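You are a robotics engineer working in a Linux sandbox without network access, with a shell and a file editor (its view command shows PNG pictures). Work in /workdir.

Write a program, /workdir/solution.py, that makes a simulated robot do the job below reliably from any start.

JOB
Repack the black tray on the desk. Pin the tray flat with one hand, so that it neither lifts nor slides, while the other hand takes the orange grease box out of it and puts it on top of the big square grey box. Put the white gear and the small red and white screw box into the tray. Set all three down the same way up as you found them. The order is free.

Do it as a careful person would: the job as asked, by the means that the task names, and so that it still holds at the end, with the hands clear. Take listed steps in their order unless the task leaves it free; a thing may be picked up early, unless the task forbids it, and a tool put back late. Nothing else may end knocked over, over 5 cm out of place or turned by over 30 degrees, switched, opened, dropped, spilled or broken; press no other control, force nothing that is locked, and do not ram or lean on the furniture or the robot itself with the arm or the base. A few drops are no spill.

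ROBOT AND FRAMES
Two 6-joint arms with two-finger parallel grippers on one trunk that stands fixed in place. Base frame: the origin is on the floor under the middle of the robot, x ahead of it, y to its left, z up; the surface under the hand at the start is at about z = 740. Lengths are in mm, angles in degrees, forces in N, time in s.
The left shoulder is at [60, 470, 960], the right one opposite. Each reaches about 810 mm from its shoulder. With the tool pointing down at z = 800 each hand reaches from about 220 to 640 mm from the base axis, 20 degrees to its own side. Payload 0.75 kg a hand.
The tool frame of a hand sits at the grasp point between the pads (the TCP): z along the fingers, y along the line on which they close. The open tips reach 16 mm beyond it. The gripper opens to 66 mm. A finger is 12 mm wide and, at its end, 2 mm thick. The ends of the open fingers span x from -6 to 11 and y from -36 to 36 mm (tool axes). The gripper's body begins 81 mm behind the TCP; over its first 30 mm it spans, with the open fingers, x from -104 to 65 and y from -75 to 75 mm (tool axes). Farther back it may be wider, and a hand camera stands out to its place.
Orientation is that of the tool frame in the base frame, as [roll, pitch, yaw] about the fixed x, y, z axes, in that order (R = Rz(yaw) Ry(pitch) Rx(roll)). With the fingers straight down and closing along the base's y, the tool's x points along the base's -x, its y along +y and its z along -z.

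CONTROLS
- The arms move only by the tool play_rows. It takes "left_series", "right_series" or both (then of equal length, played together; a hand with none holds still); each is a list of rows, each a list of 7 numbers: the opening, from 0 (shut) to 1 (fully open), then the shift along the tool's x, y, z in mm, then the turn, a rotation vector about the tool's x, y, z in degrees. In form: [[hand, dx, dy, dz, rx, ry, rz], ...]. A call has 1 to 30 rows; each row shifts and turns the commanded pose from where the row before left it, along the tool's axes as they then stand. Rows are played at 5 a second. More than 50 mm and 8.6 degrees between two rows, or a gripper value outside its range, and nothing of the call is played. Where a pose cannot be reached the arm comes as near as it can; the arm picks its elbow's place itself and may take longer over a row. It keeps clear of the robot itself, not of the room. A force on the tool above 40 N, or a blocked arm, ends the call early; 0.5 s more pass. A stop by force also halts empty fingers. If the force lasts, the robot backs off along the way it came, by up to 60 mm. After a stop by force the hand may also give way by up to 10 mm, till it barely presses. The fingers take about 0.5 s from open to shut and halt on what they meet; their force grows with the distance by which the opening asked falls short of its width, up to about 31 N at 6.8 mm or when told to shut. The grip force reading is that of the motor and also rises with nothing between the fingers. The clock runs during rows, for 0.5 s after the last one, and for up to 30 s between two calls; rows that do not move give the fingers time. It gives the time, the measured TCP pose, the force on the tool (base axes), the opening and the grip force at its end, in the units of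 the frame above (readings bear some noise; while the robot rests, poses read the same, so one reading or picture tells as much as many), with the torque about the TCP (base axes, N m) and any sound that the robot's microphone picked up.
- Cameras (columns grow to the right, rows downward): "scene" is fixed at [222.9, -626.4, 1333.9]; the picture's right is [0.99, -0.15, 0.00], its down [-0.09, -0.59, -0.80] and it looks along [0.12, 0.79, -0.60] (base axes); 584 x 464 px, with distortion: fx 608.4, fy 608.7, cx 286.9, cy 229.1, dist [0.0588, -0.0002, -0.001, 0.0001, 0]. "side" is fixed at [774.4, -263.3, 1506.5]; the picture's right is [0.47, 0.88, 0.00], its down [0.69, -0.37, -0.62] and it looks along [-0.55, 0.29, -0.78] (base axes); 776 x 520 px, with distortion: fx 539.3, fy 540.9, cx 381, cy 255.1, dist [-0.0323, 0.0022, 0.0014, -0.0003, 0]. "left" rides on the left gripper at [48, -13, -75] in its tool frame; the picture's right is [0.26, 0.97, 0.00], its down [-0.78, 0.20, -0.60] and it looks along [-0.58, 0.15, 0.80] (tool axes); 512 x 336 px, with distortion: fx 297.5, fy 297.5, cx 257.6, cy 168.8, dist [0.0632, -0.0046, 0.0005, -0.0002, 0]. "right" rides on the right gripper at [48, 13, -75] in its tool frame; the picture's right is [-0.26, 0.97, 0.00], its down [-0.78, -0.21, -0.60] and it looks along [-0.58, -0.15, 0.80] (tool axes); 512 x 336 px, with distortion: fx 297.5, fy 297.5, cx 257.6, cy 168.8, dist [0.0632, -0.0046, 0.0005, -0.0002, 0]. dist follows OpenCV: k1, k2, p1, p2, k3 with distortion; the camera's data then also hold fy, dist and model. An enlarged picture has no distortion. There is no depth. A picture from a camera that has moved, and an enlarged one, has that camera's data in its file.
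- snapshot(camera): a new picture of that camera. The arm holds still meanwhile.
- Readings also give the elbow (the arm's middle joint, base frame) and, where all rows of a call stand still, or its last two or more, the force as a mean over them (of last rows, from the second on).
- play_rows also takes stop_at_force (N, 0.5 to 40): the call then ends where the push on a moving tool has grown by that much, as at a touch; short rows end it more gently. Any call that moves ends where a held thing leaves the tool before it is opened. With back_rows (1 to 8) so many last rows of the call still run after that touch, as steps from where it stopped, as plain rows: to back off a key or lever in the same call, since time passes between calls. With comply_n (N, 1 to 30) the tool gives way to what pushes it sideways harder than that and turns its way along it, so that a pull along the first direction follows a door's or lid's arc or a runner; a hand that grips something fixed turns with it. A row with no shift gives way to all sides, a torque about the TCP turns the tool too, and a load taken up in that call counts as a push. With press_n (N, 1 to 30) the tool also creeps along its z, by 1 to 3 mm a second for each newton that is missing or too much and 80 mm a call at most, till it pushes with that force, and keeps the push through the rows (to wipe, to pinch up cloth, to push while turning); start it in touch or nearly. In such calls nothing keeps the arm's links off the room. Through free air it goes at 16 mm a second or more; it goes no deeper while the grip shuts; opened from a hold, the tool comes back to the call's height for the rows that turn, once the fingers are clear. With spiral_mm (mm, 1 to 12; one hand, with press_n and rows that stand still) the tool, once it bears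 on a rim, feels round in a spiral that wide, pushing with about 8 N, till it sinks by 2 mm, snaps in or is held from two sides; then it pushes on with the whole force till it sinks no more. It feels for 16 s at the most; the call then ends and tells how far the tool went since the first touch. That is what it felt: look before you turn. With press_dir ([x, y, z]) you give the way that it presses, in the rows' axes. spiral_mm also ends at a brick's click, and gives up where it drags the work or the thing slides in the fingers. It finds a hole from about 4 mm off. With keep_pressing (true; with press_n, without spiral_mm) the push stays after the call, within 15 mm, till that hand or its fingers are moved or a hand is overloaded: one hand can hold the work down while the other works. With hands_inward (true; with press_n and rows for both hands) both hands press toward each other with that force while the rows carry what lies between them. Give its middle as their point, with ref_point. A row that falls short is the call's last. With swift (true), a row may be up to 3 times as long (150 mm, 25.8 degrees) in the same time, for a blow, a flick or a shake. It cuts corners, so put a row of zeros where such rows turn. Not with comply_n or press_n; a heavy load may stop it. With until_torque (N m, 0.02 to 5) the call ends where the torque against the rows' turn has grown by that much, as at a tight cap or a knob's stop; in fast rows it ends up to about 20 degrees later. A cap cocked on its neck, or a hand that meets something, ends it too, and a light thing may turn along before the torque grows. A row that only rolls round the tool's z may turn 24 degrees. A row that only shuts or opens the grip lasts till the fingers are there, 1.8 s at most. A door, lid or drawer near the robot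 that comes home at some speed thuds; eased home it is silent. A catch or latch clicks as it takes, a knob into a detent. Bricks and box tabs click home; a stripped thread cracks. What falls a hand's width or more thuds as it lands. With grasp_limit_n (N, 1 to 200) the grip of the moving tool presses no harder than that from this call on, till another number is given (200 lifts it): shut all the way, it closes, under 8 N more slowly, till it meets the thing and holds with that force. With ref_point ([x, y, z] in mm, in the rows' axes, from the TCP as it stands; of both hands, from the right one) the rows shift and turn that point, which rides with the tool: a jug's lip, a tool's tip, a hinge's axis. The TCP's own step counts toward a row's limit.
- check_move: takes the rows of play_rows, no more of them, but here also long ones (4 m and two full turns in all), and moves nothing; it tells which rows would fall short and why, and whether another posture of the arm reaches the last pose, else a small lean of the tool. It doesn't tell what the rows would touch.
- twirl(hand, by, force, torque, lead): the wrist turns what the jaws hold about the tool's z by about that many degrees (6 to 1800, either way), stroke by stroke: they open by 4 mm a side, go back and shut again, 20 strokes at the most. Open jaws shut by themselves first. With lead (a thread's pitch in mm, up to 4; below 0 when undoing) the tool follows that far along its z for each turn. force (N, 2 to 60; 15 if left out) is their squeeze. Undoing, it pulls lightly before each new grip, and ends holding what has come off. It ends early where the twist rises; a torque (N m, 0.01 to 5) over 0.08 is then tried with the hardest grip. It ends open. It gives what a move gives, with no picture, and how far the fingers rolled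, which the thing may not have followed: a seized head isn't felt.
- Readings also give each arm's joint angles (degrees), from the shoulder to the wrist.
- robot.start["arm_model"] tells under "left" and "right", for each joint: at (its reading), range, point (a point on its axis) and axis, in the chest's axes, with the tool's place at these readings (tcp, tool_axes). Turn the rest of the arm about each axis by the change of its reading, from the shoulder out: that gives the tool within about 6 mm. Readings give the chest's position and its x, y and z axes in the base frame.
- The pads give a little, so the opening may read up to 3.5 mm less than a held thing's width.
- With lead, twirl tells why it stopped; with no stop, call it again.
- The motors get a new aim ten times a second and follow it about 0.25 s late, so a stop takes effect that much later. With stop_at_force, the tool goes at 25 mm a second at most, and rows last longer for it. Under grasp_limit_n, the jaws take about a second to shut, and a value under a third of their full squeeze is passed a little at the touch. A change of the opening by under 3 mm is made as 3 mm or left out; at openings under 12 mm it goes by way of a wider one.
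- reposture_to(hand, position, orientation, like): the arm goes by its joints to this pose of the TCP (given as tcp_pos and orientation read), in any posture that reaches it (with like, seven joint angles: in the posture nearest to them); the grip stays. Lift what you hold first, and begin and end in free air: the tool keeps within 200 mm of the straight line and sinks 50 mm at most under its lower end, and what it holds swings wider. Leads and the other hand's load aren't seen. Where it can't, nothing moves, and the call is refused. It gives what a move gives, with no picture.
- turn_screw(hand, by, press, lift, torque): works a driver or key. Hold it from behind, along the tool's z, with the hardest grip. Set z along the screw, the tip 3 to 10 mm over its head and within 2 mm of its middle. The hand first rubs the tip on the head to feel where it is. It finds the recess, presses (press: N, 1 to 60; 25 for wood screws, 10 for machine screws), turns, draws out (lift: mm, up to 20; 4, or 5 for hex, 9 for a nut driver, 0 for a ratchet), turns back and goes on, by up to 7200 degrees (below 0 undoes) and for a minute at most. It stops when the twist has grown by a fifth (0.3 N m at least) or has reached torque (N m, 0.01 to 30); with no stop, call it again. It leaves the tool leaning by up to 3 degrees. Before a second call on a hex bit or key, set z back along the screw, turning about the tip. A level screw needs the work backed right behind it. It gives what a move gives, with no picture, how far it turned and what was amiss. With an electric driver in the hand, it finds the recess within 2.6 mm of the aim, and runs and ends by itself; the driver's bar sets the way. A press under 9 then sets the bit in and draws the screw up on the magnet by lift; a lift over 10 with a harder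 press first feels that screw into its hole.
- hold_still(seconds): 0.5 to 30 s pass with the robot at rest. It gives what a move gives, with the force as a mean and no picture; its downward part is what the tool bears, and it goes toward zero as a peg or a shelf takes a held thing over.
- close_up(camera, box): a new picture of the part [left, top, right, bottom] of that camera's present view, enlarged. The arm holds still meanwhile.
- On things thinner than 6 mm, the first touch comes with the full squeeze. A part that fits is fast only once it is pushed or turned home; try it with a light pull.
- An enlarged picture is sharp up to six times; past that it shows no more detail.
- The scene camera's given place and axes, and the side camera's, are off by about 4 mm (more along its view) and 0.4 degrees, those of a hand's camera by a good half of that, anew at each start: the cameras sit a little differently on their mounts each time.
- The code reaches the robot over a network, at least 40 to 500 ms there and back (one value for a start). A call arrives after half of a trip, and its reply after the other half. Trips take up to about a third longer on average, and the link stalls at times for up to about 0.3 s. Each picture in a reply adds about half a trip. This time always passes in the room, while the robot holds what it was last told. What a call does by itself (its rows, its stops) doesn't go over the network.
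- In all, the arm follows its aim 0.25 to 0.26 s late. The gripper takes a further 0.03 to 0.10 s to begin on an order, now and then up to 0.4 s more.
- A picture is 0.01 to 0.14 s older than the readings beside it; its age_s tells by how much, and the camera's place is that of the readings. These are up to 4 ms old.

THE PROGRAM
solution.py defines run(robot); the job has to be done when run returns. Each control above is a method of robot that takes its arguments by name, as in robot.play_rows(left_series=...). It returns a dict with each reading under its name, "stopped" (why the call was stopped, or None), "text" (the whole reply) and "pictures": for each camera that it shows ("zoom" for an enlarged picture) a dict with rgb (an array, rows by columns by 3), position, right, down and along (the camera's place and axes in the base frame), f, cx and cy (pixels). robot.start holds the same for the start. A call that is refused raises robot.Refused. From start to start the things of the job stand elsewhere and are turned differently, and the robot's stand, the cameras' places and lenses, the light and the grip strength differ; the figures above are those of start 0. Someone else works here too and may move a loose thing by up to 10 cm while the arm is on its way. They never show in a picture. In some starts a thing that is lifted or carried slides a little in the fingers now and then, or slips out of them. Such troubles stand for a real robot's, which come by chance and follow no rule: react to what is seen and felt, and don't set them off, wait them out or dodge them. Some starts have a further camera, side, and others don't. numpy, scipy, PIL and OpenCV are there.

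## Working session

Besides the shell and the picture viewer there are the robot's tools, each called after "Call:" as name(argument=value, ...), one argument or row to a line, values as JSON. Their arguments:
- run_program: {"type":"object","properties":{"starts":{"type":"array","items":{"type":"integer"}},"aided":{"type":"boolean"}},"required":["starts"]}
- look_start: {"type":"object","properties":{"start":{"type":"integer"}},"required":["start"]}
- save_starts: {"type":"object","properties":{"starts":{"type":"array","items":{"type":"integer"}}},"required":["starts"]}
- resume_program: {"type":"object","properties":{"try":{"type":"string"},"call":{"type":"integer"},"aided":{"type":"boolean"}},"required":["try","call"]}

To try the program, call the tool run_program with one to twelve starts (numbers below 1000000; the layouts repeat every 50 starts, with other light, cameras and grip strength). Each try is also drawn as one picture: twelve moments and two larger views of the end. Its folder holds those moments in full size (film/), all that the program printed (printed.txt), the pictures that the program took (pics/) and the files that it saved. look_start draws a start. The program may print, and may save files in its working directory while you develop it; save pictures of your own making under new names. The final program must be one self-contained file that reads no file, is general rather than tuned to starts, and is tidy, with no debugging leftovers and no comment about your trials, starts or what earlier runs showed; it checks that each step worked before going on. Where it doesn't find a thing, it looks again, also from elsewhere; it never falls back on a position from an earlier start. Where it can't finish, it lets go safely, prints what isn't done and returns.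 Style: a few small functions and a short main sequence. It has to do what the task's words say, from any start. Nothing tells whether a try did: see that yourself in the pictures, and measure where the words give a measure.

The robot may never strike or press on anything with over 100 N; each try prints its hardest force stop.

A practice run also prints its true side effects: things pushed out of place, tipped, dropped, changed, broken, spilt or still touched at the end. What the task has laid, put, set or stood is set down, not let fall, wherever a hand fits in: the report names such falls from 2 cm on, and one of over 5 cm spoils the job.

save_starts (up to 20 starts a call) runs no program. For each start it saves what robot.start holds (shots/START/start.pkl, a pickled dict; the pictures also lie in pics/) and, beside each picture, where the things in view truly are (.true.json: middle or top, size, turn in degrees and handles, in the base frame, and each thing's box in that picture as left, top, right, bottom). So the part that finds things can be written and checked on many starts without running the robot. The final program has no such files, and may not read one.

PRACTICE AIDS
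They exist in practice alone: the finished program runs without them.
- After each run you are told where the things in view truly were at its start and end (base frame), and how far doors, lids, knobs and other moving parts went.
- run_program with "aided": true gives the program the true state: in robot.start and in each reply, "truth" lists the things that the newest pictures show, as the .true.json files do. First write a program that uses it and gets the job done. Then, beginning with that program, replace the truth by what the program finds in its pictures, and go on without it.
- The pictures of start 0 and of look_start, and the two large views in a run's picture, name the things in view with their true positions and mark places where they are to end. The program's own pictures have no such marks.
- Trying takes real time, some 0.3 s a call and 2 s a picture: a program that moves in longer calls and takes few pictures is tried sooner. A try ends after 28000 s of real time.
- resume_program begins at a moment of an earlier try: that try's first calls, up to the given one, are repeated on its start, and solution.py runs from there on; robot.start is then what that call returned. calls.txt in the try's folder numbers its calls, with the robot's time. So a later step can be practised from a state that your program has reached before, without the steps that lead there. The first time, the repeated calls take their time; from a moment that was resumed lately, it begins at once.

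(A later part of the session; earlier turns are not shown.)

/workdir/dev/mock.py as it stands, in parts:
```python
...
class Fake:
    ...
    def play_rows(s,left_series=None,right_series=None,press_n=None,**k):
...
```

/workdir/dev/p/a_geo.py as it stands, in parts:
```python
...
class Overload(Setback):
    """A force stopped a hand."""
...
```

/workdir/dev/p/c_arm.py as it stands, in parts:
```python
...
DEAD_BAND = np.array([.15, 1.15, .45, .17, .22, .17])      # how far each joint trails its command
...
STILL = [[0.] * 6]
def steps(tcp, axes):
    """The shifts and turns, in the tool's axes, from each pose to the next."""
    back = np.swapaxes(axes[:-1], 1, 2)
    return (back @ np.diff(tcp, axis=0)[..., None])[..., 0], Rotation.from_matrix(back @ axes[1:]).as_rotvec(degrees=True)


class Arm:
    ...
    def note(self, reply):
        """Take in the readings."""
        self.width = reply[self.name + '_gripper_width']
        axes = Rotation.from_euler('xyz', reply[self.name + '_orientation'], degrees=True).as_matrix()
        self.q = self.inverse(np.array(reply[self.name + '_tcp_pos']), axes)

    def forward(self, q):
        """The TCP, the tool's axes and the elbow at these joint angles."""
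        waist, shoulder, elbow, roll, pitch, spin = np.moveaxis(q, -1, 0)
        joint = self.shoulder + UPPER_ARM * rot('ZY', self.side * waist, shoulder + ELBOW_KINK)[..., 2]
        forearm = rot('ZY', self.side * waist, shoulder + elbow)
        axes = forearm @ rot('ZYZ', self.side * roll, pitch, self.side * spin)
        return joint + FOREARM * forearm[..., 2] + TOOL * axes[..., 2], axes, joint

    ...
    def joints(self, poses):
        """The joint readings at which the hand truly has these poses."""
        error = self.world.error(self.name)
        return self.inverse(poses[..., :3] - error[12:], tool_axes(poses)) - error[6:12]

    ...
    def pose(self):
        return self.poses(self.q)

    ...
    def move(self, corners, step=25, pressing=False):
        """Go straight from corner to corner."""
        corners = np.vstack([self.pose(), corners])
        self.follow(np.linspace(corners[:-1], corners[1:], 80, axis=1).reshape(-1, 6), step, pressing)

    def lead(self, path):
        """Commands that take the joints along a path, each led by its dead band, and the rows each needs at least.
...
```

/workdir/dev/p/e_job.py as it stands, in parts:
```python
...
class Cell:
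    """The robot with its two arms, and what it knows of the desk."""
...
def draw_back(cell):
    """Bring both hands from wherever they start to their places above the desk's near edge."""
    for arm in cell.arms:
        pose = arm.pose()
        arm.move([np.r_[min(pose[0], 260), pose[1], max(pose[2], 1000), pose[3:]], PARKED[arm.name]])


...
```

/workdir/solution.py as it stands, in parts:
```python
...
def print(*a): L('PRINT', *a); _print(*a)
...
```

```bash
cd /workdir; sed -n 1,110p runs/019_start105/log.txt | cut -c1-230
```

```text
  1     0 see#1 scene grey box 330 OK (0.73 0 0.86 2 0.10) at [333 225 740 158] err [-5.8 3.2 -0.2 0.9]
  1     0 see#2 scene screw box 330 OK (0.83 0 0.94 0 0.12) at [306 -96 743 216] err [-2.2 3.5 0.0 0.4]
  1     0 see#3 scene grease box 330 OK (0.84 0 0.98 0 0.11) at [526 10 744 270] err [-4.4 4.9 0.1 0.5]
  1     0 see#4 scene gear 330 OK (0.93 0 0.94 0 0.10) at [354 -185 743 -14] err [-0.2 5.1 0.1 4.6]
  1     0 see#5 scene tray 330 OK (0.89 0 0.80 0 0.00) at [536 75 740 90] err [-3.9 8.0 -0.1 0.4]
  2     9   move l [240 300 1020 -50 0 0] off [-0.8 0.5 1.4 -0.1 -0.2 0.8] F [10 -10 4] w 66.0  e119
  3    12   move r [240 -290 1020 50 0 0] off [-1.5 -1.5 2.8 0.1 0.1 0.8] F [8 10 2] w 66.0  e118
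  3    12 grip l 66.0 -> 66.0 force 0.0
  4    14   move l [295 256 939 -60 0 -10] off [-0.6 0.1 -2.9 -0.1 -0.2 -0.9] F [-10 10 -1] w 66.0  e110
  5    14 see#6 left grey box 130 OK (0.79 0 0.95 4 0.09) at [335 224 740 158] j [-0.7 0.0 0.1 1.8 0.2 5.1 -0.2 0.7 -0.6] err [-4.0 2.1 -0.2 0.6]
  6    16   move l [240 300 1020 -50 0 0] off [-1.4 0.8 1.5 -0.3 0.1 0.7] F [9 -9 3] w 66.0  e119
  6    16 grip r 66.0 -> 66.0 force 0.1
  7    20   move r [469 -64 869 60 0 20] off [1.6 -0.4 -10.9 -0.4 0.7 -1.1] F [-13 -11 2] w 66.0  e72
  8    20 see#7 right grease box 130 OK (0.84 0 1.00 1 0.11) at [527 7 744 271] j [0.1 0.0 -0.0 0.2 0.7 1.7 0.1 1.4 0.6] err [-3.3 2.2 0.1 0.7]
  8    20 see#8 right tray 45 OK (0.72 0 0.92 1 0.00) at [537 72 740 91] j [-0.1 -0.0 -0.0 0.8 0.8 1.5 -0.0 1.2 0.7] err [-3.4 5.3 -0.4 0.5]
  8    20 plan_pinned 5.8 pin [458 46 779 160 -49 -41] grasp [538 8 778 0 -5 35] land [345 227 814 23 0 35]
  9    32 grip r 0 -> 0.0 force 25.9
 10    36   move r [458 46 824 160 -49 -41] off [-2.2 -1.5 -3.7 0.7 0.6 -0.9] F [0 1 4] w 0.0  e76
 11    38   move r [458 46 804 160 -49 -41] off [0.5 0.6 4.1 0.2 -0.2 -0.1] F [-7 -10 7] w 0.0  e75
 12    40   move r [458 46 789 160 -49 -41] off [-0.7 -0.7 -0.7 0.2 0.1 0.0] F [-6 -14 9] w 0.0  e75
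 13    40 TRAY hover [540.0, 67.0, 756.0] -90.0 [740.0, 772.0] None [457.2 45.3 788.6 159.8 -48.4 -40.9] [-6 -14 9] pic 13
 14    42 press {'right_mean force': [0.36, -1.12, 6.33], 'right_still pressing with': 8}
 15    45 press {'right_mean force': [2.25, 2.97, 12.0], 'right_still pressing with': 8}
 15    45 press_down [456.7 43.9 777.9 161.4 -51.1 -42.9] F [3 4 13]
 16    45 TRAY pinned [540.0, 67.0, 756.0] -90.0 [740.0, 772.0] 8 [456.7 43.9 777.9 161.4 -51.1 -42.9] [3 4 13] pic 16
 17    46 grip l 50 -> 49.9 force 0.1
 18    52   move l [538 8 833 0 -5 35] off [1.7 -1.0 -12.2 -0.2 1.1 -0.8] F [-20 25 4] w 49.9  e43
 19    52 see#9 left grease box 0 NO (0.00 0 0.46 1 0.62) (0.00 1 0.40 0 0.60) (0.00 2 0.43 1 0.59) (0.00 3 0.47 0 0.59) 
 19    52 see#10 left grease box 30 OK (0.63 0 0.73 12 0.14) (0.63 1 0.59 0 0.13) (0.63 2 0.76 7 0.15) (0.63 3 0.92 0 0.13) (0.37 0 0.73 12 0.14) (0.37 1 0.78 0 0.20) (0.37 2 0.85 6 0.21) (0.37 3 0.98 0 0.21) at [551 30 744 272][-
 22    72   move l [565 29 810 2 -0 30] off [-2.3 0.7 -3.7 0.1 0.2 -0.5] F [-20 24 3] w 49.9  e24
 23    72 see#11 left grease box 0 OK (0.00 0 0.68 3 0.15) (0.00 1 0.85 1 0.16) (0.00 2 0.84 1 0.14) (0.00 3 1.00 0 0.09) at [556 32 740 269][-0 0] j [-0.7 0.0 0.1 2.0 0.2 5.0 -0.2 0.2 -0.7] err [-5.3 -0.1 -4.1 -0.9]
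 24    79 STOPPED stopped in row 28 (left hand): the force on the tool passed its limit at 40 N (the readings are from after the stop); the commanded pose is now the measured one {'left_ft_force': [15.1, -16.6, 0.5], 'left_grip_fo
 24    79 PRINT stopped in row 28 (left hand): the force on the tool passed its limit at 40 N (the readings are from after the stop); the commanded pose is now the measured one
 25    80 grip l 59.9 -> 60.1 force 0.0
 26    86   move l [566 29 860 2 -2 31] off [-3.1 1.5 -11.3 -0.1 1.0 -1.0] F [0 -2 -4] w 60.1  e25
 27    88   move l [566 29 860 2 -2 31] off [2.0 -0.8 4.0 0.2 -0.8 0.7] F [-10 12 -4] w 60.1  e25
 28    92 STOPPED stopped in row 14 (left hand): the force on the tool passed its limit at 40 N (the readings are from after the stop); the commanded pose is now the measured one {'left_ft_force': [-12.8, 13.6, 0.4], 'left_grip_fo
 28    92 PRINT stopped in row 14 (left hand): the force on the tool passed its limit at 40 N (the readings are from after the stop); the commanded pose is now the measured one
 29    94   move r [472 65 848 162 -51 -43] off [-0.4 -1.9 -7.0 -0.3 0.6 0.4] F [-1 0 -8] w 0.0  e70
 31   102   move r [240 -290 1020 50 0 0] off [-6.4 -1.4 5.3 -0.1 0.2 1.6] F [8 10 3] w 0.0  e119
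 32   104 STOPPED stopped in row 3 (left hand): the force on the tool passed its limit at 40 N (the readings are from after the stop); the commanded pose is now the measured one {'left_ft_force': [2.5, -3.5, 4.6], 'left_grip_force
 32   104 PRINT stopped in row 3 (left hand): the force on the tool passed its limit at 40 N (the readings are from after the stop); the commanded pose is now the measured one
 33   105 grip l 66.0 -> 66.0 force 0.0
 34   108 STOPPED stopped in row 8 (left hand): the force on the tool passed its limit at 40 N (the readings are from after the stop); the commanded pose is now the measured one {'left_ft_force': [-23.8, 25.4, -4.5], 'left_grip_fo
 34   108 PRINT stopped in row 8 (left hand): the force on the tool passed its limit at 40 N (the readings are from after the stop); the commanded pose is now the measured one
 34   108 grip l 66.0 -> 66.0 force 0.0
 35   110 STOPPED stopped in row 8 (left hand): the force on the tool passed its limit at 40 N (the readings are from after the stop); the commanded pose is now the measured one {'left_ft_force': [5.0, -7.5, 5.6], 'left_grip_force
 35   110 PRINT stopped in row 8 (left hand): the force on the tool passed its limit at 40 N (the readings are from after the stop); the commanded pose is now the measured one
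 37   118   move l [240 300 1020 -50 0 0] off [-1.1 1.1 -0.1 0.2 0.1 0.2] F [9 -10 4] w 66.0  e119
 38   118 see#12 scene grey box 0 OK (0.00 0 0.87 0 0.10) at [334 223 740 158] err [-4.6 1.0 -0.3 0.8]
 38   118 see#13 scene screw box 0 OK (0.00 0 0.94 0 0.12) at [307 -98 743 216] err [-1.2 1.5 0.0 0.4]
 38   118 see#14 scene grease box 0 OK (0.00 0 1.00 2 0.10) at [558 37 741 270][0 1] err [-2.7 5.3 -2.5 -0.5]
 38   118 see#15 scene gear 0 OK (0.00 0 0.96 0 0.10) at [354 -187 743 -15] err [0.4 2.7 0.3 4.4]
 38   118 see#16 scene tray 20 OK (0.69 0 0.82 0 0.00) at [538 72 740 90] err [-2.2 5.4 -0.4 0.4]
 38   118 grip l 66.0 -> 66.0 force 0.1
 39   121   move l [298 254 939 -60 0 -10] off [-0.0 0.6 -6.3 0.1 -0.2 -1.1] F [-10 11 -1] w 66.0  e109
 40   121 see#17 left grey box 130 OK (0.80 0 0.95 0 0.09) at [336 223 740 158] j [-1.1 -0.1 -0.0 2.0 0.4 4.7 -1.2 0.8 -1.0] err [-2.5 1.3 -0.4 0.7]
 41   124   move l [240 300 1020 -50 0 0] off [-0.8 0.3 3.7 -0.1 0.2 1.0] F [9 -10 4] w 66.0  e118
 42   125 grip r 66.0 -> 66.0 force 0.0
 43   130   move r [501 -36 866 60 0 20] off [-0.3 -0.6 -11.6 0.0 0.3 -1.3] F [-18 -15 2] w 66.0  e55
 44   130 see#18 right grease box 130 OK (0.71 0 0.98 1 0.10) at [559 37 743 270][0 1] j [-0.1 0.0 -0.0 0.7 0.7 1.9 0.4 1.5 0.5] err [-1.8 4.7 -0.9 -0.2]
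 44   130 see#19 right tray 45 NO  
 44   130 plan_pinned 2.9 pin [473 -2 777 44 26 56] grasp [552 37 778 -0 -4 28] land [330 221 814 23 0 28]
 45   136 grip r 0 -> 0.0 force 26.1
 46   139   move r [473 -2 822 44 26 56] off [-2.4 -1.9 -2.8 -0.4 -0.1 -0.7] F [11 9 -10] w 0.0  e94
 47   141   move r [473 -2 802 44 26 56] off [0.3 1.6 4.3 0.3 -0.1 0.2] F [-9 -8 8] w 0.0  e93
 48   143   move r [473 -2 787 44 26 56] off [0.6 -0.4 -0.5 -0.1 0.2 0.4] F [-8 -8 8] w 0.0  e93
 49   143 TRAY hover [540.0, 67.0, 756.0] -90.0 [740.0, 772.0] None [473.4 -2.8 786.4 44.1 25.9 56.7] [-8 -8 8] pic 49
 50   145 press {'right_mean force': [-2.37, -1.56, 8.99], 'right_still pressing with': 8}
 51   148 press {'right_mean force': [0.59, 1.72, 13.5], 'right_still pressing with': 8}
 51   148 press_down [474.8 -1.9 781.3 45.6 25.9 59.8] F [2 4 13]
 52   148 TRAY pinned [541.0, 68.0, 756.0] -90.0 [740.0, 772.0] 8 [474.8 -1.9 781.3 45.6 25.9 59.8] [2 4 13] pic 52
 53   149 grip l 50 -> 49.9 force 0.1
 55   157   move l [552 37 833 -0 -4 28] off [1.8 -1.2 -7.7 0.2 0.4 -0.6] F [0 0 4] w 49.9  e40
 56   157 see#20 left grease box 0 OK (0.00 0 1.00 0 0.10) at [559 37 743 270][0 1] j [-0.9 -0.2 -0.0 1.8 0.5 5.0 -1.3 0.5 -1.2] err [-2.7 3.8 -1.0 -0.3]
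 57   162   move l [552 37 811 -0 -4 28] off [-1.2 2.0 -8.7 -0.1 0.7 -0.3] F [10 -11 -2] w 49.9  e45
 58   162 see#21 left grease box 0 OK (0.00 0 1.00 1 0.12) at [560 37 743 270][0 1] j [-0.9 -0.2 -0.1 1.5 0.8 5.0 -1.6 -0.2 -1.5] err [-2.3 4.3 -1.0 -0.5]
 59   165   move l [552 38 799 -0 -4 28] off [-0.7 -0.9 2.3 0.1 -0.2 -0.2] F [-5 6 2] w 49.9  e45
 60   168   move l [552 38 792 -0 -4 28] off [2.1 0.9 3.6 -0.1 -0.4 0.6] F [5 -6 5] w 49.9 P e46
 61   171   move l [552 38 787 -0 -4 28] off [1.8 -0.9 3.2 -0.2 -0.2 0.2] F [-12 13 4] w 49.9 P e45
 62   174   move l [552 38 781 -0 -4 28] off [2.1 0.2 3.2 -0.2 -0.1 0.5] F [3 -3 4] w 49.9 P e45
 63   177   move l [552 38 778 -0 -4 28] off [2.5 -1.6 6.5 -0.1 -0.4 0.5] F [-3 3 4] w 49.9 P e45
 63   177 PRINT the fingers do not get down beside the grease box
 64   178 grip l 59.9 -> 60.1 force 0.0
 65   185   move l [554 37 852 -1 -4 29] off [-0.5 -0.2 -1.9 -0.4 0.5 -0.2] F [-2 0 -3] w 60.1  e41
 66   191   move l [240 300 1020 -50 0 0] off [-3.0 2.3 3.1 0.1 0.1 2.5] F [9 -9 4] w 60.1  e120
 67   194   move r [493 18 851 46 26 60] off [-5.8 -5.6 -26.1 -1.6 -0.2 -3.7] F [-1 -2 -8] w 0.0  e88
 68   196   move r [493 18 851 46 26 60] off [0.5 -0.5 -0.2 -0.3 -0.2 -0.1] F [1 1 -7] w 0.0  e87
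 69   202   move r [240 -290 1020 50 0 0] off [-1.3 -1.9 4.4 0.6 0.1 1.4] F [8 9 3] w 0.0  e118
 70   202 see#22 scene grey box 0 OK (0.00 0 0.86 0 0.10) at [337 225 740 158] err [-2.0 2.7 -0.3 0.6]
 70   202 see#23 scene screw box 0 OK (0.00 0 0.94 0 0.12) at [308 -96 743 216] err [0.2 3.0 0.0 0.2]
 70   202 see#24 scene grease box 0 OK (0.00 0 0.98 1 0.10) at [559 37 743 270][0 1] err [-1.5 6.1 -1.1 -0.4]
 70   202 see#25 scene gear 0 OK (0.00 0 0.96 0 0.10) at [355 -186 743 -15] err [1.0 3.8 0.5 4.4]
 70   202 see#26 scene tray 20 OK (0.68 0 0.79 0 0.00) at [539 73 740 90] err [-1.3 7.4 -0.4 0.3]
 71   204 grip l 66.0 -> 66.0 force 0.1
 72   206   move l [299 256 939 -60 0 -10] off [3.2 -1.4 -2.9 -0.1 0.0 -0.8] F [-10 10 -2] w 66.0  e109
 73   206 see#27 left grey box 130 OK (0.82 0 0.95 0 0.09) at [337 225 740 158] j [-0.9 -0.2 -0.1 1.5 0.8 5.2 -1.7 0.0 -1.6] err [-1.9 2.8 -0.4 0.6]
 73   206 see#28 left tray 45 NO  
 74   209   move l [240 300 1020 -50 0 0] off [-0.1 2.2 2.6 0.3 0.1 0.9] F [9 -10 3] w 66.0  e118
 75   211 grip r 66.0 -> 66.0 force 0.0
 76   215   move r [502 -36 867 60 0 20] off [0.2 -2.6 -12.1 -0.4 0.4 -1.2] F [-17 -14 2] w 66.0  e56
 77   215 see#29 right grease box 130 OK (0.73 0 1.00 1 0.10) at [560 37 743 270][0 2] j [0.0 0.0 -0.0 0.6 0.5 2.1 0.6 2.1 0.5] err [-1.3 6.2 -0.8 -0.3]
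 77   215 see#30 right tray 45 NO  
 77   215 plan_pinned 2.9 pin [473 -2 777 44 26 56] grasp [552 38 778 -0 -3 28] land [330 222 814 23 0 28]
 78   221 grip r 0 -> 0.0 force 25.5
 79   225   move r [473 -2 822 44 26 56] off [-1.7 -1.2 -3.0 -0.2 -0.1 -0.7] F [11 10 -11] w 0.0  e94
 80   227   move r [473 -2 802 44 26 56] off [0.8 1.6 4.4 0.2 0.0 0.4] F [-8 -7 8] w 0.0  e93
 81   228   move r [473 -2 787 44 26 56] off [-0.5 0.7 -1.5 0.2 0.1 0.3] F [-8 -8 9] w 0.0  e92
 82   228 TRAY hover [540.0, 66.0, 756.0] -90.0 [740.0, 772.0] None [472.8 -0.9 785.5 44.5 25.7 56.6] [-8 -8 9] pic 82
 83   231 press {'right_mean force': [-1.19, -0.43, 8.67], 'right_still pressing with': 8}
```

```bash
cd /workdir; for s in 100 118 137; do echo "== $s"; grep -n -B3 -A2 STOPPED runs/019_start$s/log.txt | grep -v PRINT | sed 's/the force on the tool passed its limit at 40 N (the readings are from after the stop); the commanded pose is now the measured one//' | cut -c1-170; done; ls runs/019_start100 | head -30 | tr '\n' ' '; head -c 1500 runs/019_start100/calls.txt
```

```text
== 100
36- 26    64 grip l 60.1 -> 60.0 force 0.1
37- 27    70   move l [535 2 860 -0 -6 28] off [-0.7 0.9 3.3 0.1 -0.2 0.1] F [-12 16 -6] w 60.0  e36
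38: 28    74 STOPPED stopped in row 13 (left hand):  {'left_ft_force': [-20.0, 25.3, -3.3], 'left_grip_force': 0.0, 'right_ft_force': [0.4, 0.5, 0.8], 'right_grip_force':
40- 29    77   move r [477 61 847 161 -52 -43] off [-1.6 -1.0 -9.1 -0.6 0.9 0.5] F [-0 1 -9] w 0.0  e69
--
70- 50   124 grip l 50 -> 50.1 force 0.0
71- 52   134   move l [532 7 833 -0 -5 28] off [-0.3 -0.3 -15.9 -0.3 1.1 -0.8] F [11 -14 3] w 50.1  e36
72- 53   134 see#24 left grease box 0 OK (0.00 0 1.00 0 0.10) at [530 6 744 270] j [-0.7 0.3 0.0 2.4 -0.1 0.2 0.4 2.5 0.1] err [-0.4 0.1 -0.3 -0.2]
73: 54   137 STOPPED stopped in row 8 (left hand):  {'left_ft_force': [-14.6, 17.7, -1.2], 'left_grip_force': 0.1, 'right_ft_force': [0.8, 1.1, 0.7], 'right_grip_force': 
75- 55   138 grip l 60.1 -> 60.0 force 0.0
76- 56   142   move l [536 3 860 -0 -5 29] off [-1.7 1.1 -7.8 0.0 0.7 -0.9] F [10 -14 -1] w 60.0  e32
77: 57   143 STOPPED stopped in row 3 (left hand):  {'left_ft_force': [5.5, -6.7, 6.0], 'left_grip_force': 0.1, 'right_ft_force': [0.1, -0.4, -0.2], 'right_grip_force': 2
79- 58   146   move r [478 63 849 161 -52 -44] off [-1.2 -1.8 -6.9 -0.4 0.5 0.4] F [1 3 -9] w 0.0  e69
--
209-173   378   move l [531 26 759 -75 0 22] off [1.4 0.1 3.6 0.1 -0.0 -0.3] F [-11 11 1] w 47.7  e41
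210-174   380 grip l 60 -> 59.7 force 0.0
211-175   384   move l [532 25 813 -75 0 22] off [-0.6 0.8 -8.1 -0.2 -0.4 -0.7] F [20 -17 -3] w 59.7  e39
212:176   385 STOPPED stopped in row 3 (left hand):  {'left_ft_force': [-14.2, 12.2, 0.7], 'left_grip_force': 0.0, 'right_ft_force': [1.3, 2.4, 2.7], 'right_grip_force': 
214-177   387 grip l 66.0 -> 65.7 force 0.0
== 118
134-108   201   move l [344 -19 809 -61 -3 18] off [-0.2 -0.2 -1.5 0.3 0.6 0.3] F [-1 3 -10] w 48.3  e77
135-110   211   move l [519 30 806 -45 0 14] off [0.5 -1.2 2.2 -0.2 -0.5 0.2] F [3 -1 4] w 48.3  e34
136-111   211 see#38 left gear 0 OK (0.00 0 0.89 0 0.16) (0.00 1 0.86 1 0.16) (0.00 2 0.89 0 0.16) (0.00 3 0.90 0 0.16) at [521 27 788 15][1 1] j [0.2 0.1 -0.0 -0.3 -1.1 
137:112   214 STOPPED stopped in row 8 (left hand):  {'left_ft_force': [5.7, -4.8, 0.2], 'left_grip_force': 32.7, 'right_ft_force': [-0.2, -0.5, 1.0], 'right_grip_force':
139-113   216   move l [524 25 836 -45 -0 16] off [-2.5 2.0 -8.2 0.0 0.0 -1.0] F [-15 14 -4] w 48.3  e32
== 137
130-117   271   move l [517 77 810 -75 -0 8] off [-0.0 1.4 -6.0 -0.3 -0.1 -0.5] F [19 -14 -2] w 60.7  e41
131-118   271 see#31 left gear 40 OK (0.89 0 0.98 0 0.12) at [519 74 744 -135] j [0.9 0.4 0.2 -2.2 -0.2 1.8 -4.2 -0.9 -1.8] err [-5.6 1.4 -0.4 3.7]
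132-118   271 transfer gear risk 2.7 done
133:119   273 STOPPED stopped in row 3 (left hand):  {'left_ft_force': [-23.5, 18.2, -1.2], 'left_grip_force': 0.0, 'right_ft_force': [2.5, 1.8, 3.6], 'right_grip_force':
135-120   278   move l [240 300 1020 -50 0 0] off [-0.3 1.1 -2.1 -0.3 0.1 0.5] F [11 -9 3] w 60.7  e118
calls.txt film film.png log.txt pics printed.txt see01.jpg see02.jpg see03.jpg see04.jpg see05.jpg see06.jpg see07.jpg see08.jpg see09.jpg see10.jpg see11.jpg see12.jpg see13.jpg see14.jpg see15.jpg see16.jpg see17.jpg see18.jpg see19.jpg see20.jpg see21.jpg see22.jpg see23.jpg see24.jpg 1 0.1 s snapshot
2 5.3 s snapshot
3 9.8 s play_rows
4 13.5 s play_rows
5 15.5 s play_rows
6 15.7 s snapshot
7 18.4 s play_rows
8 22.5 s play_rows
9 22.6 s snapshot
10 29.9 s play_rows
11 34.0 s play_rows
12 35.4 s play_rows
13 36.8 s play_rows
14 36.9 s snapshot
15 39.2 s play_rows
16 41.5 s play_rows
17 41.6 s snapshot
18 43.1 s play_rows
19 49.8 s play_rows
20 53.5 s play_rows
21 53.6 s snapshot
22 57.5 s play_rows
23 57.7 s snapshot
24 60.0 s play_rows
25 63.1 s play_rows
26 64.3 s play_rows
27 70.5 s play_rows
28 73.8 s play_rows
29 76.6 s play_rows
30 77.6 s play_rows
31 84.2 s play_rows
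32 90.7 s play_rows
33 90.8 s snapshot
34 93.0 s snapshot
35 94.6 s play_rows
36 96.7 s play_rows
37 96.8 s snapshot
38 99.4 s play_rows
39 101.0 s play_rows
40 105.1 s play_rows
41 105.2 s snapshot
42 110.6 s play_rows
43 114.6 s play_rows
44 116.1 s play_rows
45 117.5 s play_rows
46 117.6 s snapshot
47 119.9 s play_rows
48 122.2 s play_rows
49 122.3 s snapshot
50 123.8 s play_rows
51 130.7 s play_rows
52 134.1 s play_rows
53 134.2 s snapshot
54 136.6 s play_rows
55 138.0 s play_rows
56 141.8 s play_rows
57 142.9 s play_rows
58 145.8 s play_rows
59 147.3 s play_rows
60 153.9 s play_rows
61 156.5 s play_rows
62 161.7 s play_rows
63 161.8 s snapshot
64 163.9 s snapshot
65 165.8 s play_rows
66 167.8 s play_rows
67 167.9 s snapshot
68 170.6 s play_rows
69 172.2 s play_rows
70 176.3 s play_rows
71 176.4 s snapshot
72 183.4 s play_rows
73 187.5 s play_rows
74 188.9 s play_rows
75 190.7 s play
```

```bash
cd /workdir/dev; cat t_fr.py | head -60; cat ed.py; cat mock.py
```

```text
exec(open('replay.py').read()); import re
d=views_of('018_start102')[0]; v,arms=rebuild(d); A={a.name[0]:a for a in arms}
for dd in sorted(glob.glob('/workdir/runs/018*')):
    R={'l':[],'r':[]}; J={}
    for l in open(dd+'/log.txt'):
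        m=re.search(r'move (\w) \[(.*?)\] off \[(.*?)\] F \[(.*?)\] w \S+ ?(P?)',l)
        if m and not m[5]:
            p=np.array(m[2].split(),float)+np.array(m[3].split(),float); F=np.array(m[4].split(),float); q=A[m[1]].joints(p); h=303*np.sin(np.radians(q[2]-11.23)/2)
            R[m[1]].append((np.hypot(*F[:2])*h/1000,q[2],np.linalg.norm(F)))
        m=re.search(r'see#\d+ (left|right) .* j \[(.*?)\]',l)
        if m: J[m[1][0]]=m[2]
    print(dd[-3:],*[f"{k}: tau {np.sort(np.array(R[k])[:,0])[-3:]} minq {np.array(R[k])[:,1].min():.0f} maxF {np.array(R[k])[:,2].max():.0f} j[{J[k]}]" for k in 'lr'])
def sub(f,a,b):
    f='/workdir/dev/'+f; s=open(f).read(); assert a in s,(f,a); open(f,'w').write(s.replace(a,b))
def between(f,a,b,new):
    f='/workdir/dev/'+f; s=open(f).read(); i=s.index(a); j=s.index(b,i) if b else len(s); open(f,'w').write(s[:i]+new+s[j:])
A,B,C,D,J='p/a_geo.py','p/b_vis.py','p/c_arm.py','p/d_plan.py','p/e_job.py'
"""Kinematic stand-in for the robot: dead bands, crude contacts, truth instead of pictures."""
import sys,time,traceback,os
exec(open('/workdir/dev/main.py').read())
import lib
from multiprocessing import Pool
cv2.setNumThreads(1)
TN={TRAY:'tool tray',GREASE:'grease box',GREY:'hotend box',SCREWS:'screw box',GEAR:'printed gear'}
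def f(p,d=0): return ' '.join(f'{v:.{d}f}' for v in np.ravel(p))
class Fake:
    class Refused(Exception): pass
    def __init__(s,n,shift=None):
        s.start=lib.load(n); tr=lib.truth(n); s.t=0; s.calls=0; s.pics=0; s.log=[]; s.w=World(); s.worst={}
        s.T={m:replace(SHAPES[m],x=tr[k]['centre'][0],y=tr[k]['centre'][1],yaw=tr[k]['yaw'],name=m) for m,k in TN.items()}
        o=lib.off(n); s.room=furniture(Block((0,0,0),625+o[0],117+o[1]))
        s.A={h:Arm(s,s.w,h) for h in('left','right')}; s.cmd={h:a.forward(a.q)[:2] for h,a in s.A.items()}; s.held={}; s.floor={}
    def reply(s):
        r={'stopped':None,'text':'','time_s':s.t}
        for h,a in s.A.items():
            p,R,_=a.forward(a.q); r[h+'_tcp_pos']=p; r[h+'_orientation']=Rotation.from_matrix(R).as_euler('xyz',degrees=True); r[h+'_gripper_width']=a.width; r[h+'_grip_force']=0; r[h+'_ft_force']=[0,0,0]
        return r
    def support(s,t):
        z=740
        for o in s.T.values():
            if o is not t and o.outside(np.array([t.x,t.y,0]))<0: z=max(z,o.seat) if o.foot<t.foot+10 and o.name!=t.name else z
        return max(z,743)
    def play_rows(s,left_series=None,right_series=None,press_n=None,**k):
        h='left' if left_series else 'right'; a=s.A[h]; rows=np.array(left_series or right_series); s.calls+=1; s.t+=len(rows)/5+.7
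        assert len(rows)<=30 and np.linalg.norm(rows[:,1:4],axis=1).max()<=50 and np.linalg.norm(rows[:,4:],axis=1).max()<=8.6 and 0<=rows[0,0]<=1
        for r in rows:
            p,R=s.cmd[h]; p=p+R@r[1:4]; R=R@Rotation.from_rotvec(r[4:],degrees=True).as_matrix()
            if press_n: p=p-[0,0,min(max(a.pose()[2]-784,0),6)]
            s.cmd[h]=p,R; qc=a.inverse(p,R); a.q=np.clip(a.q,qc-DEAD_BAND,qc+DEAD_BAND); w=r[0]*66; P=a.pose()
            if h in s.held:
                n,t0,P0=s.held[h]; d=P[3]-P0[3]; c=P[:3]+rot('Z',d)@(t0.place(np.zeros(3))-P0[:3]); t=s.T[n]=replace(t0,x=c[0],y=c[1],foot=c[2],yaw=t0.yaw+d)
                z=s.support(t)
                if t.foot<z: P[2]+=z-t.foot; a.q=a.joints(P); t=s.T[n]=replace(t,foot=z)
                if w>a.width: s.log.append(f'{h[0]}:{n[:5]} fall {t.foot-z:.0f}'); s.T[n]=replace(t,foot=z); del s.held[h]
            if h not in s.held:
                tip=P[:3]+10*tool_axes(P)[:,2]; near=[n for n in GRIPS if s.T[n].distance(tip)<0 and w<GRIPS[n][0]]
                a.width=w
                if near: s.held[h]=(near[0],replace(s.T[near[0]]),P); a.width=GRIPS[near[0]][0]-2
            B=a.shape(); o=s.A['left' if h=='right' else 'right'].shape()
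            for name,ob in [('arm',o)]*(s.calls>2)+[(f'room{i}',b) for i,b in enumerate(s.room) if i>0 and s.calls>2]:
                g=ob.distance(B.centres)-B.radii; s.worst[name]=min(s.worst.get(name,(99,)),(g.min(),f'{h[0]}#{g.argmin()}@{f(P)}'))
        s.qmin=getattr(s,'qmin',{}); s.qmin[h]=min(s.qmin.get(h,999),a.q[2])
        return s.reply()
    def snapshot(s,camera):
        s.pics+=1; pic=dict(s.start['pictures'][camera])
        if camera in s.A:
            a=s.A[camera]; p,R,_=a.forward(a.q); p0=np.array(s.start[camera+'_tcp_pos']); M=R@Rotation.from_euler('xyz',s.start[camera+'_orientation'],degrees=True).as_matrix().T
            pic['position']=p+M@(pic['position']-p0)
            for k in('right','down','along'): pic[k]=M@pic[k]
        return {'pictures':{camera:pic},'truth':s.reply().get('truth')}
def recognise(view,thing,reach):
    t=FAKE.T[thing.name]; top=t.place(t.corners()[1::2])
    seen=view.shows(top,[o for o in FAKE.T.values() if o is not t]).mean()
    ok=np.hypot(t.x-thing.x,t.y-thing.y)<max(reach*1.4,10) and seen>(.6 if reach>60 else .4) and (abs(t.foot-thing.foot)<10 or reach>0)
    if view.camera in('scene','side') and FAKE.calls==0: ok=True
    if ok: view.world.put(replace(t,yaw=thing.yaw+wrap(t.yaw-thing.yaw,SYMMETRY[t.name])),1)
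    elif reach and view.camera in HANDS and not any(a.held for a in CELL.arms): FAKE.log.append(f'NO {view.camera} {thing.name} {seen:.2f}')
    return ok
_transfer=transfer
def transfer(cell,option,*a,**k):
    FAKE.log.append(f'| {option.arm.name[0]} {option.risk:.1f} [{f(option.grasp[3:])}]>{option.landing[3]:.0f}'+(f' pin[{f(option.pin[:2]-[FAKE.T[TRAY].x,FAKE.T[TRAY].y])} {f(option.pin[3:])}]' if getattr(option,'pin',None) is not None else ''))
    return _transfer(cell,option,*a,**k)
def print(*a):
    FAKE.log.append('!'+' '.join(map(str,a))); FAKE.n=getattr(FAKE,'n',0)+1
    if FAKE.n>2: raise KeyError
_ci=Cell.__init__
def ci(s,r):
    global CELL; CELL=s; _ci(s,r)
Cell.__init__=ci
def one(n):
    global FAKE
    FAKE=Fake(n); t0=time.time()
    try: run(FAKE)
    except Setback as e: FAKE.log.append('!!! '+str(e))
    except KeyError: pass
    except Exception: FAKE.log.append(traceback.format_exc())
    T=FAKE.T; ok=all(T[TARGETS[m]].outside(T[m].place(T[m].corners()*.8)).max()<0 for m in TARGETS)
    return f"{n:2d} {'ok ' if ok else 'BAD'} "+' '.join(l for l in FAKE.log if not l.endswith('fall 0'))+f" | {FAKE.t:.0f}s {FAKE.calls}c {FAKE.pics}p cpu{time.time()-t0:.0f} e{f(list(FAKE.qmin.values()))} "+' '.join(f'{k}:{v[0]:.0f}({v[1]})' for k,v in FAKE.worst.items() if v[0]<6)
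if __name__=='__main__':
    for m in Pool(2).imap(one,[int(a) for a in sys.argv[1:]] or range(50)): sys.stdout.write(m+'\n')
```

```bash
cd /workdir/dev; cat > exp_fr.py <<'EOF'

def run(robot):
    cell = Cell(robot); arm = cell.left
    draw_back(cell)
    near, far = np.array([480., 50, 880, 0, 0, 28]), np.array([545., -5, 880, 0, 0, 28])
    arm.move(near)
    print('elbow', arm.joints(near)[2], arm.joints(far)[2])
    def plain(path, step):
        last = path[0]; out = [arm.q + arm.slack]
        for q in path[1:]:
            arm.slack = np.clip(arm.slack + 8 * (q - last), -DEAD_BAND, DEAD_BAND); out.append(q + arm.slack); last = q
        return np.array(out)[np.linspace(0, len(out) - 1, step).astype(int)]
    def stag(path, size, k, nmove, hold):
        last = path[0]; out = [arm.q + arm.slack]
        for i, q in enumerate(path[1:], 2):
            if np.abs(q - last)[1:3].max() > size or i == len(path):
                lifted = np.r_[q[0], np.minimum(last, q)[1:3], (last + q)[3:] / 2]
                for start, end, sign in (last, lifted, -1), (lifted, q, 1):
                    s = np.clip(8 * (end - start), -DEAD_BAND, DEAD_BAND)
                    s[1:3] = np.where(np.abs(end - start)[1:3] > .01, 1, k) * sign * DEAD_BAND[1:3]
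                    arm.slack = s
                    pre = s.copy(); pre[1:3] = k * sign * DEAD_BAND[1:3]
                    out += list(np.linspace(start + pre, end + s, nmove + 1)) + [end + s] * hold
                last = q
        return np.array(out)
    def old(path):
        a = list(arm.lead(path)); return np.array([x for x, _ in a])
    S = {'plain5': lambda p: plain(p, 5), 'plain30': lambda p: plain(p, 30), 'plain90': lambda p: plain(p, 90),
         'zero': lambda p: stag(p, 2.5, 0, 2, 1), 'same1': lambda p: stag(p, 2.5, 1, 2, 1), 'same.6': lambda p: stag(p, 2.5, .6, 2, 1),
         'samefast': lambda p: stag(p, 4, 1, 2, 0), 'samefast1': lambda p: stag(p, 2.5, 1, 1, 0)}
    for name, f in S.items():
        res = []
        for goal in [far, near] * 2:
            for tries in range(4):
                aims = f(arm.joints(np.linspace(arm.pose(), goal, 100)))
                rows = np.hstack(steps(*arm.forward(aims)[:2])).tolist() + STILL
                try:
                    for k in range(0, len(rows), 30):
                        r = robot.play_rows(left_series=[[1, *x] for x in rows[k:k + 30]]); arm.note(r)
                        if r['stopped']:
                            raise Overload()
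                    res.append(f"e{arm.q[2]:.0f}/F{np.linalg.norm(r['left_ft_force']):.0f}/z{arm.pose()[2]-goal[2]:.0f}"); break
                except Overload:
                    arm.slack = np.zeros(6); res.append(f'STOP{arm.q[2]:.0f}')
        print(name, len(rows), *res)
EOF
cat p/a_geo.py p/b_vis.py p/c_arm.py p/d_plan.py p/e_job.py exp_fr.py > ../solution.py; python -m py_compile ../solution.py
```

```text
(no output)
```

Call:
run_program(
  starts=[100,105],
)

```text
start 100: the program ran to its end; ended at 561 s after 127 calls; force stops 38, the hardest at 40 N; side effects: none; picture: runs/020_start100/film.png
truly, at the start (base frame, mm): tool tray middle [540.0, 67.0, 756.0], turned -90.0 degrees; grease box middle [530.0, 5.0, 761.0], turned -90.0 degrees; hotend box middle [317.0, 184.0, 760.0], turned 16.0 degrees; printed gear middle [346.0, -185.0, 753.0], turned -116.0 degrees; tool tray top [540.0, 67.0, 744.0], turned -90.0 degrees; screw box middle [318.0, -84.0, 755.0], turned 142.0 degrees; printer door middle [475.0, 360.0, 1046.0], turned to 0.0 degrees (shut 0.0, open 115.0); bodkin middle [500.0, -64.0, 747.0], turned 5.0 degrees; desk vise crank middle [660.0, -374.0, 933.0], turned to 0.0 degrees (shut 0.0, open 360.0); printer start button middle [473.0, 395.0, 821.0], slid to -0.0 (shut 0.0, open 3.0); ruler middle [580.0, -105.0, 745.0], turned -86.0 degrees; desk vise cam lever middle [676.0, -406.0, 904.0], turned to -0.0 degrees (shut 0.0, open 70.0); decanter middle [735.0, 26.0, 999.0], turned -75.0 degrees; build plate middle [644.0, 375.0, 916.0], turned -90.0 degrees; printer model dial middle [463.0, 460.0, 818.0], turned to -60.0 degrees (shut -60.0, open 60.0); whisky glass middle [699.0, -4.0, 799.0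], turned -90.0 degrees
truly, at the end (base frame, mm): tool tray middle [540.0, 67.0, 756.0], turned -90.0 degrees; grease box middle [530.0, 5.0, 761.0], turned -90.0 degrees; hotend box middle [317.0, 184.0, 760.0], turned 16.0 degrees; printed gear middle [346.0, -185.0, 753.0], turned -116.0 degrees; tool tray top [540.0, 67.0, 744.0], turned -90.0 degrees; screw box middle [318.0, -84.0, 755.0], turned 142.0 degrees; bodkin middle [500.0, -64.0, 747.0], turned 5.0 degrees; ruler middle [580.0, -105.0, 745.0], turned -86.0 degrees; whisky glass middle [699.0, -4.0, 799.0], turned -90.0 degrees; whisky stand middle [735.0, 26.0, 822.0], turned -90.0 degrees; decanter middle [735.0, 26.0, 999.0], turned -75.0 degrees; whisky glass middle [763.0, 56.0, 798.0], turned -90.0 degrees; salt lamp button middle [772.0, -175.0, 749.0], slid to -0.0 (shut 0.0, open 3.0); decanter stopper middle [735.0, 28.0, 1104.0], turned -75.0 degrees; salt lamp middle [815.0, -176.0, 834.0], turned -90.0 degrees; printer start button middle [473.0, 395.0, 821.0], slid to -0.0 (shut 0.0, open 3.0)
truly, parts that move: printer door turns from 0 (shut) to 115 (open) degrees: 0 at the start, 0 to 0 on the way, 0 at the end; desk vise crank turns from 0 (shut) to 360 (open) degrees: 0 at the start, 0 to 0 on the way, 0 at the end; printer start button slides from 0 (shut) to 3 (open) mm: -0 at the start, -0 to -0 on the way, -0 at the end; desk vise cam lever turns from 0 (shut) to 70 (open) degrees: -0 at the start, -0 to -0 on the way, -0 at the end; printer model dial turns from -60 (shut) to 60 (open) degrees: -60 at the start, -60 to -60 on the way, -60 at the end; printer power switch turns from -18 (shut) to 18 (open) degrees: -18 at the start, -18 to -18 on the way, -18 at the end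; salt lamp button slides from 0 (shut) to 3 (open) mm: -0 at the start, -0 to -0 on the way, -0 at the end
elbow 64.97264426561264 11.23
plain5 5 e13/F8/z-2 e64/F30/z-2 e16/F12/z-1 e65/F29/z-2
plain30 30 e16/F3/z1 STOP32 STOP35 STOP38 e66/F28/z-7 e13/F7/z-1 STOP33 STOP36 STOP39 e65/F28/z-10
plain90 90 e16/F4/z-0 STOP26 STOP29 STOP31 STOP33 e14/F4/z-1 STOP27 STOP29 STOP31 STOP32
zero 81 e14/F9/z4 STOP36 STOP36 STOP37 e65/F17/z-2 e20/F9/z-3 STOP40 e66/F18/z-12
same1 113 e14/F3/z31 STOP20 STOP19 STOP18 STOP20 e11/F7/z2 STOP17 STOP29 e66/F7/z-17
same.6 97 e15/F4/z7 e67/F8/z26 e14/F15/z-1 STOP31 STOP33 e65/F13/z-10
samefast 49 e16/F8/z12 STOP30 STOP31 STOP33 e64/F3/z-8 e19/F21/z-7 STOP33 e65/F12/z-13
samefast1 45 e16/F14/z17 STOP29 STOP31 STOP34 STOP38 e17/F5/z-17 STOP28 STOP33 STOP37 STOP39

start 105: the program ran to its end; ended at 572 s after 117 calls; force stops 26, the hardest at 40 N; side effects: none; picture: runs/020_start105/film.png
truly, at the start (base frame, mm): tool tray middle [540.0, 67.0, 756.0], turned -90.0 degrees; grease box middle [530.0, 5.0, 761.0], turned -90.0 degrees; hotend box middle [339.0, 222.0, 760.0], turned 157.0 degrees; printed gear middle [354.0, -190.0, 753.0], turned -139.0 degrees; tool tray top [540.0, 67.0, 744.0], turned -90.0 degrees; screw box middle [308.0, -99.0, 755.0], turned -144.0 degrees; printer door middle [475.0, 360.0, 1046.0], turned to 0.0 degrees (shut 0.0, open 115.0); bodkin middle [500.0, -64.0, 747.0], turned 5.0 degrees; ruler middle [580.0, -105.0, 745.0], turned -86.0 degrees; printer start button middle [474.0, 395.0, 821.0], slid to -0.0 (shut 0.0, open 3.0); decanter stopper middle [735.0, 28.0, 1104.0], turned -75.0 degrees; decanter middle [735.0, 26.0, 999.0], turned -75.0 degrees; desk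 vise crank middle [660.0, -374.0, 933.0], turned to 0.0 degrees (shut 0.0, open 360.0); build plate middle [644.0, 375.0, 916.0], turned -90.0 degrees; printer model dial middle [463.0, 460.0, 818.0], turned to -60.0 degrees (shut -60.0, open 60.0); whisky glass middle [699.0, -4.0, 799.0], turned -90.0 degrees
truly, at the end (base frame, mm): tool tray middle [540.0, 67.0, 756.0], turned -90.0 degrees; grease box middle [556.0, 83.0, 761.0], turned -86.0 degrees; hotend box middle [339.0, 222.0, 760.0], turned 157.0 degrees; printed gear middle [354.0, -190.0, 753.0], turned -139.0 degrees; tool tray top [540.0, 67.0, 744.0], turned -90.0 degrees; screw box middle [308.0, -99.0, 755.0], turned -144.0 degrees; bodkin middle [500.0, -64.0, 747.0], turned 5.0 degrees; ruler middle [580.0, -105.0, 745.0], turned -86.0 degrees; whisky glass middle [699.0, -4.0, 799.0], turned -90.0 degrees; whisky stand middle [735.0, 26.0, 822.0], turned -90.0 degrees; decanter middle [735.0, 26.0, 999.0], turned -75.0 degrees; whisky glass middle [763.0, 56.0, 798.0], turned -90.0 degrees; printer start button middle [474.0, 395.0, 821.0], slid to -0.0 (shut 0.0, open 3.0); printer door middle [475.0, 360.0, 1046.0], turned to 0.0 degrees (shut 0.0, open 115.0); decanter stopper middle [735.0, 28.0, 1104.0], turned -75.0 degrees; build plate middle [644.0, 375.0, 916.0], turned -90.0 degrees
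truly, parts that move: printer door turns from 0 (shut) to 115 (open) degrees: 0 at the start, 0 to 0 on the way, 0 at the end; printer start button slides from 0 (shut) to 3 (open) mm: -0 at the start, -0 to -0 on the way, -0 at the end; desk vise crank turns from 0 (shut) to 360 (open) degrees: 0 at the start, 0 to 0 on the way, 0 at the end; printer model dial turns from -60 (shut) to 60 (open) degrees: -60 at the start, -60 to -60 on the way, -60 at the end; printer power switch turns from -18 (shut) to 18 (open) degrees: -18 at the start, -18 to -18 on the way, -18 at the end; salt lamp button slides from 0 (shut) to 3 (open) mm: -0 at the start, -0 to -0 on the way, -0 at the end
elbow 64.97264426561264 11.23
plain5 5 e16/F11/z-3 e65/F29/z-3 e16/F16/z-0 e66/F20/z-3
plain30 30 e11/F11/z0 STOP35 STOP39 e65/F30/z-5 e11/F6/z-0 STOP38 e64/F29/z-7
plain90 90 e14/F8/z2 STOP30 STOP33 STOP35 STOP36 e18/F26/z-38 STOP29 STOP31 STOP33 STOP35
zero 105 e15/F5/z-17 STOP27 STOP30 STOP31 STOP32 e15/F6/z-23 STOP32 e66/F18/z-13
same1 137 e11/F5/z4 e66/F10/z3 e18/F16/z-10 e65/F9/z15
same.6 105 e16/F9/z-6 e64/F14/z2 e17/F10/z13 STOP28 STOP32 STOP33 e65/F15/z-11
samefast 49 e13/F9/z-2 e65/F8/z-1 e15/F16/z-4 STOP35 e65/F5/z-13
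samefast1 49 e14/F12/z-6 STOP32 STOP33 STOP33 STOP34 e15/F8/z-15 STOP27 STOP36 e66/F3/z-19
```

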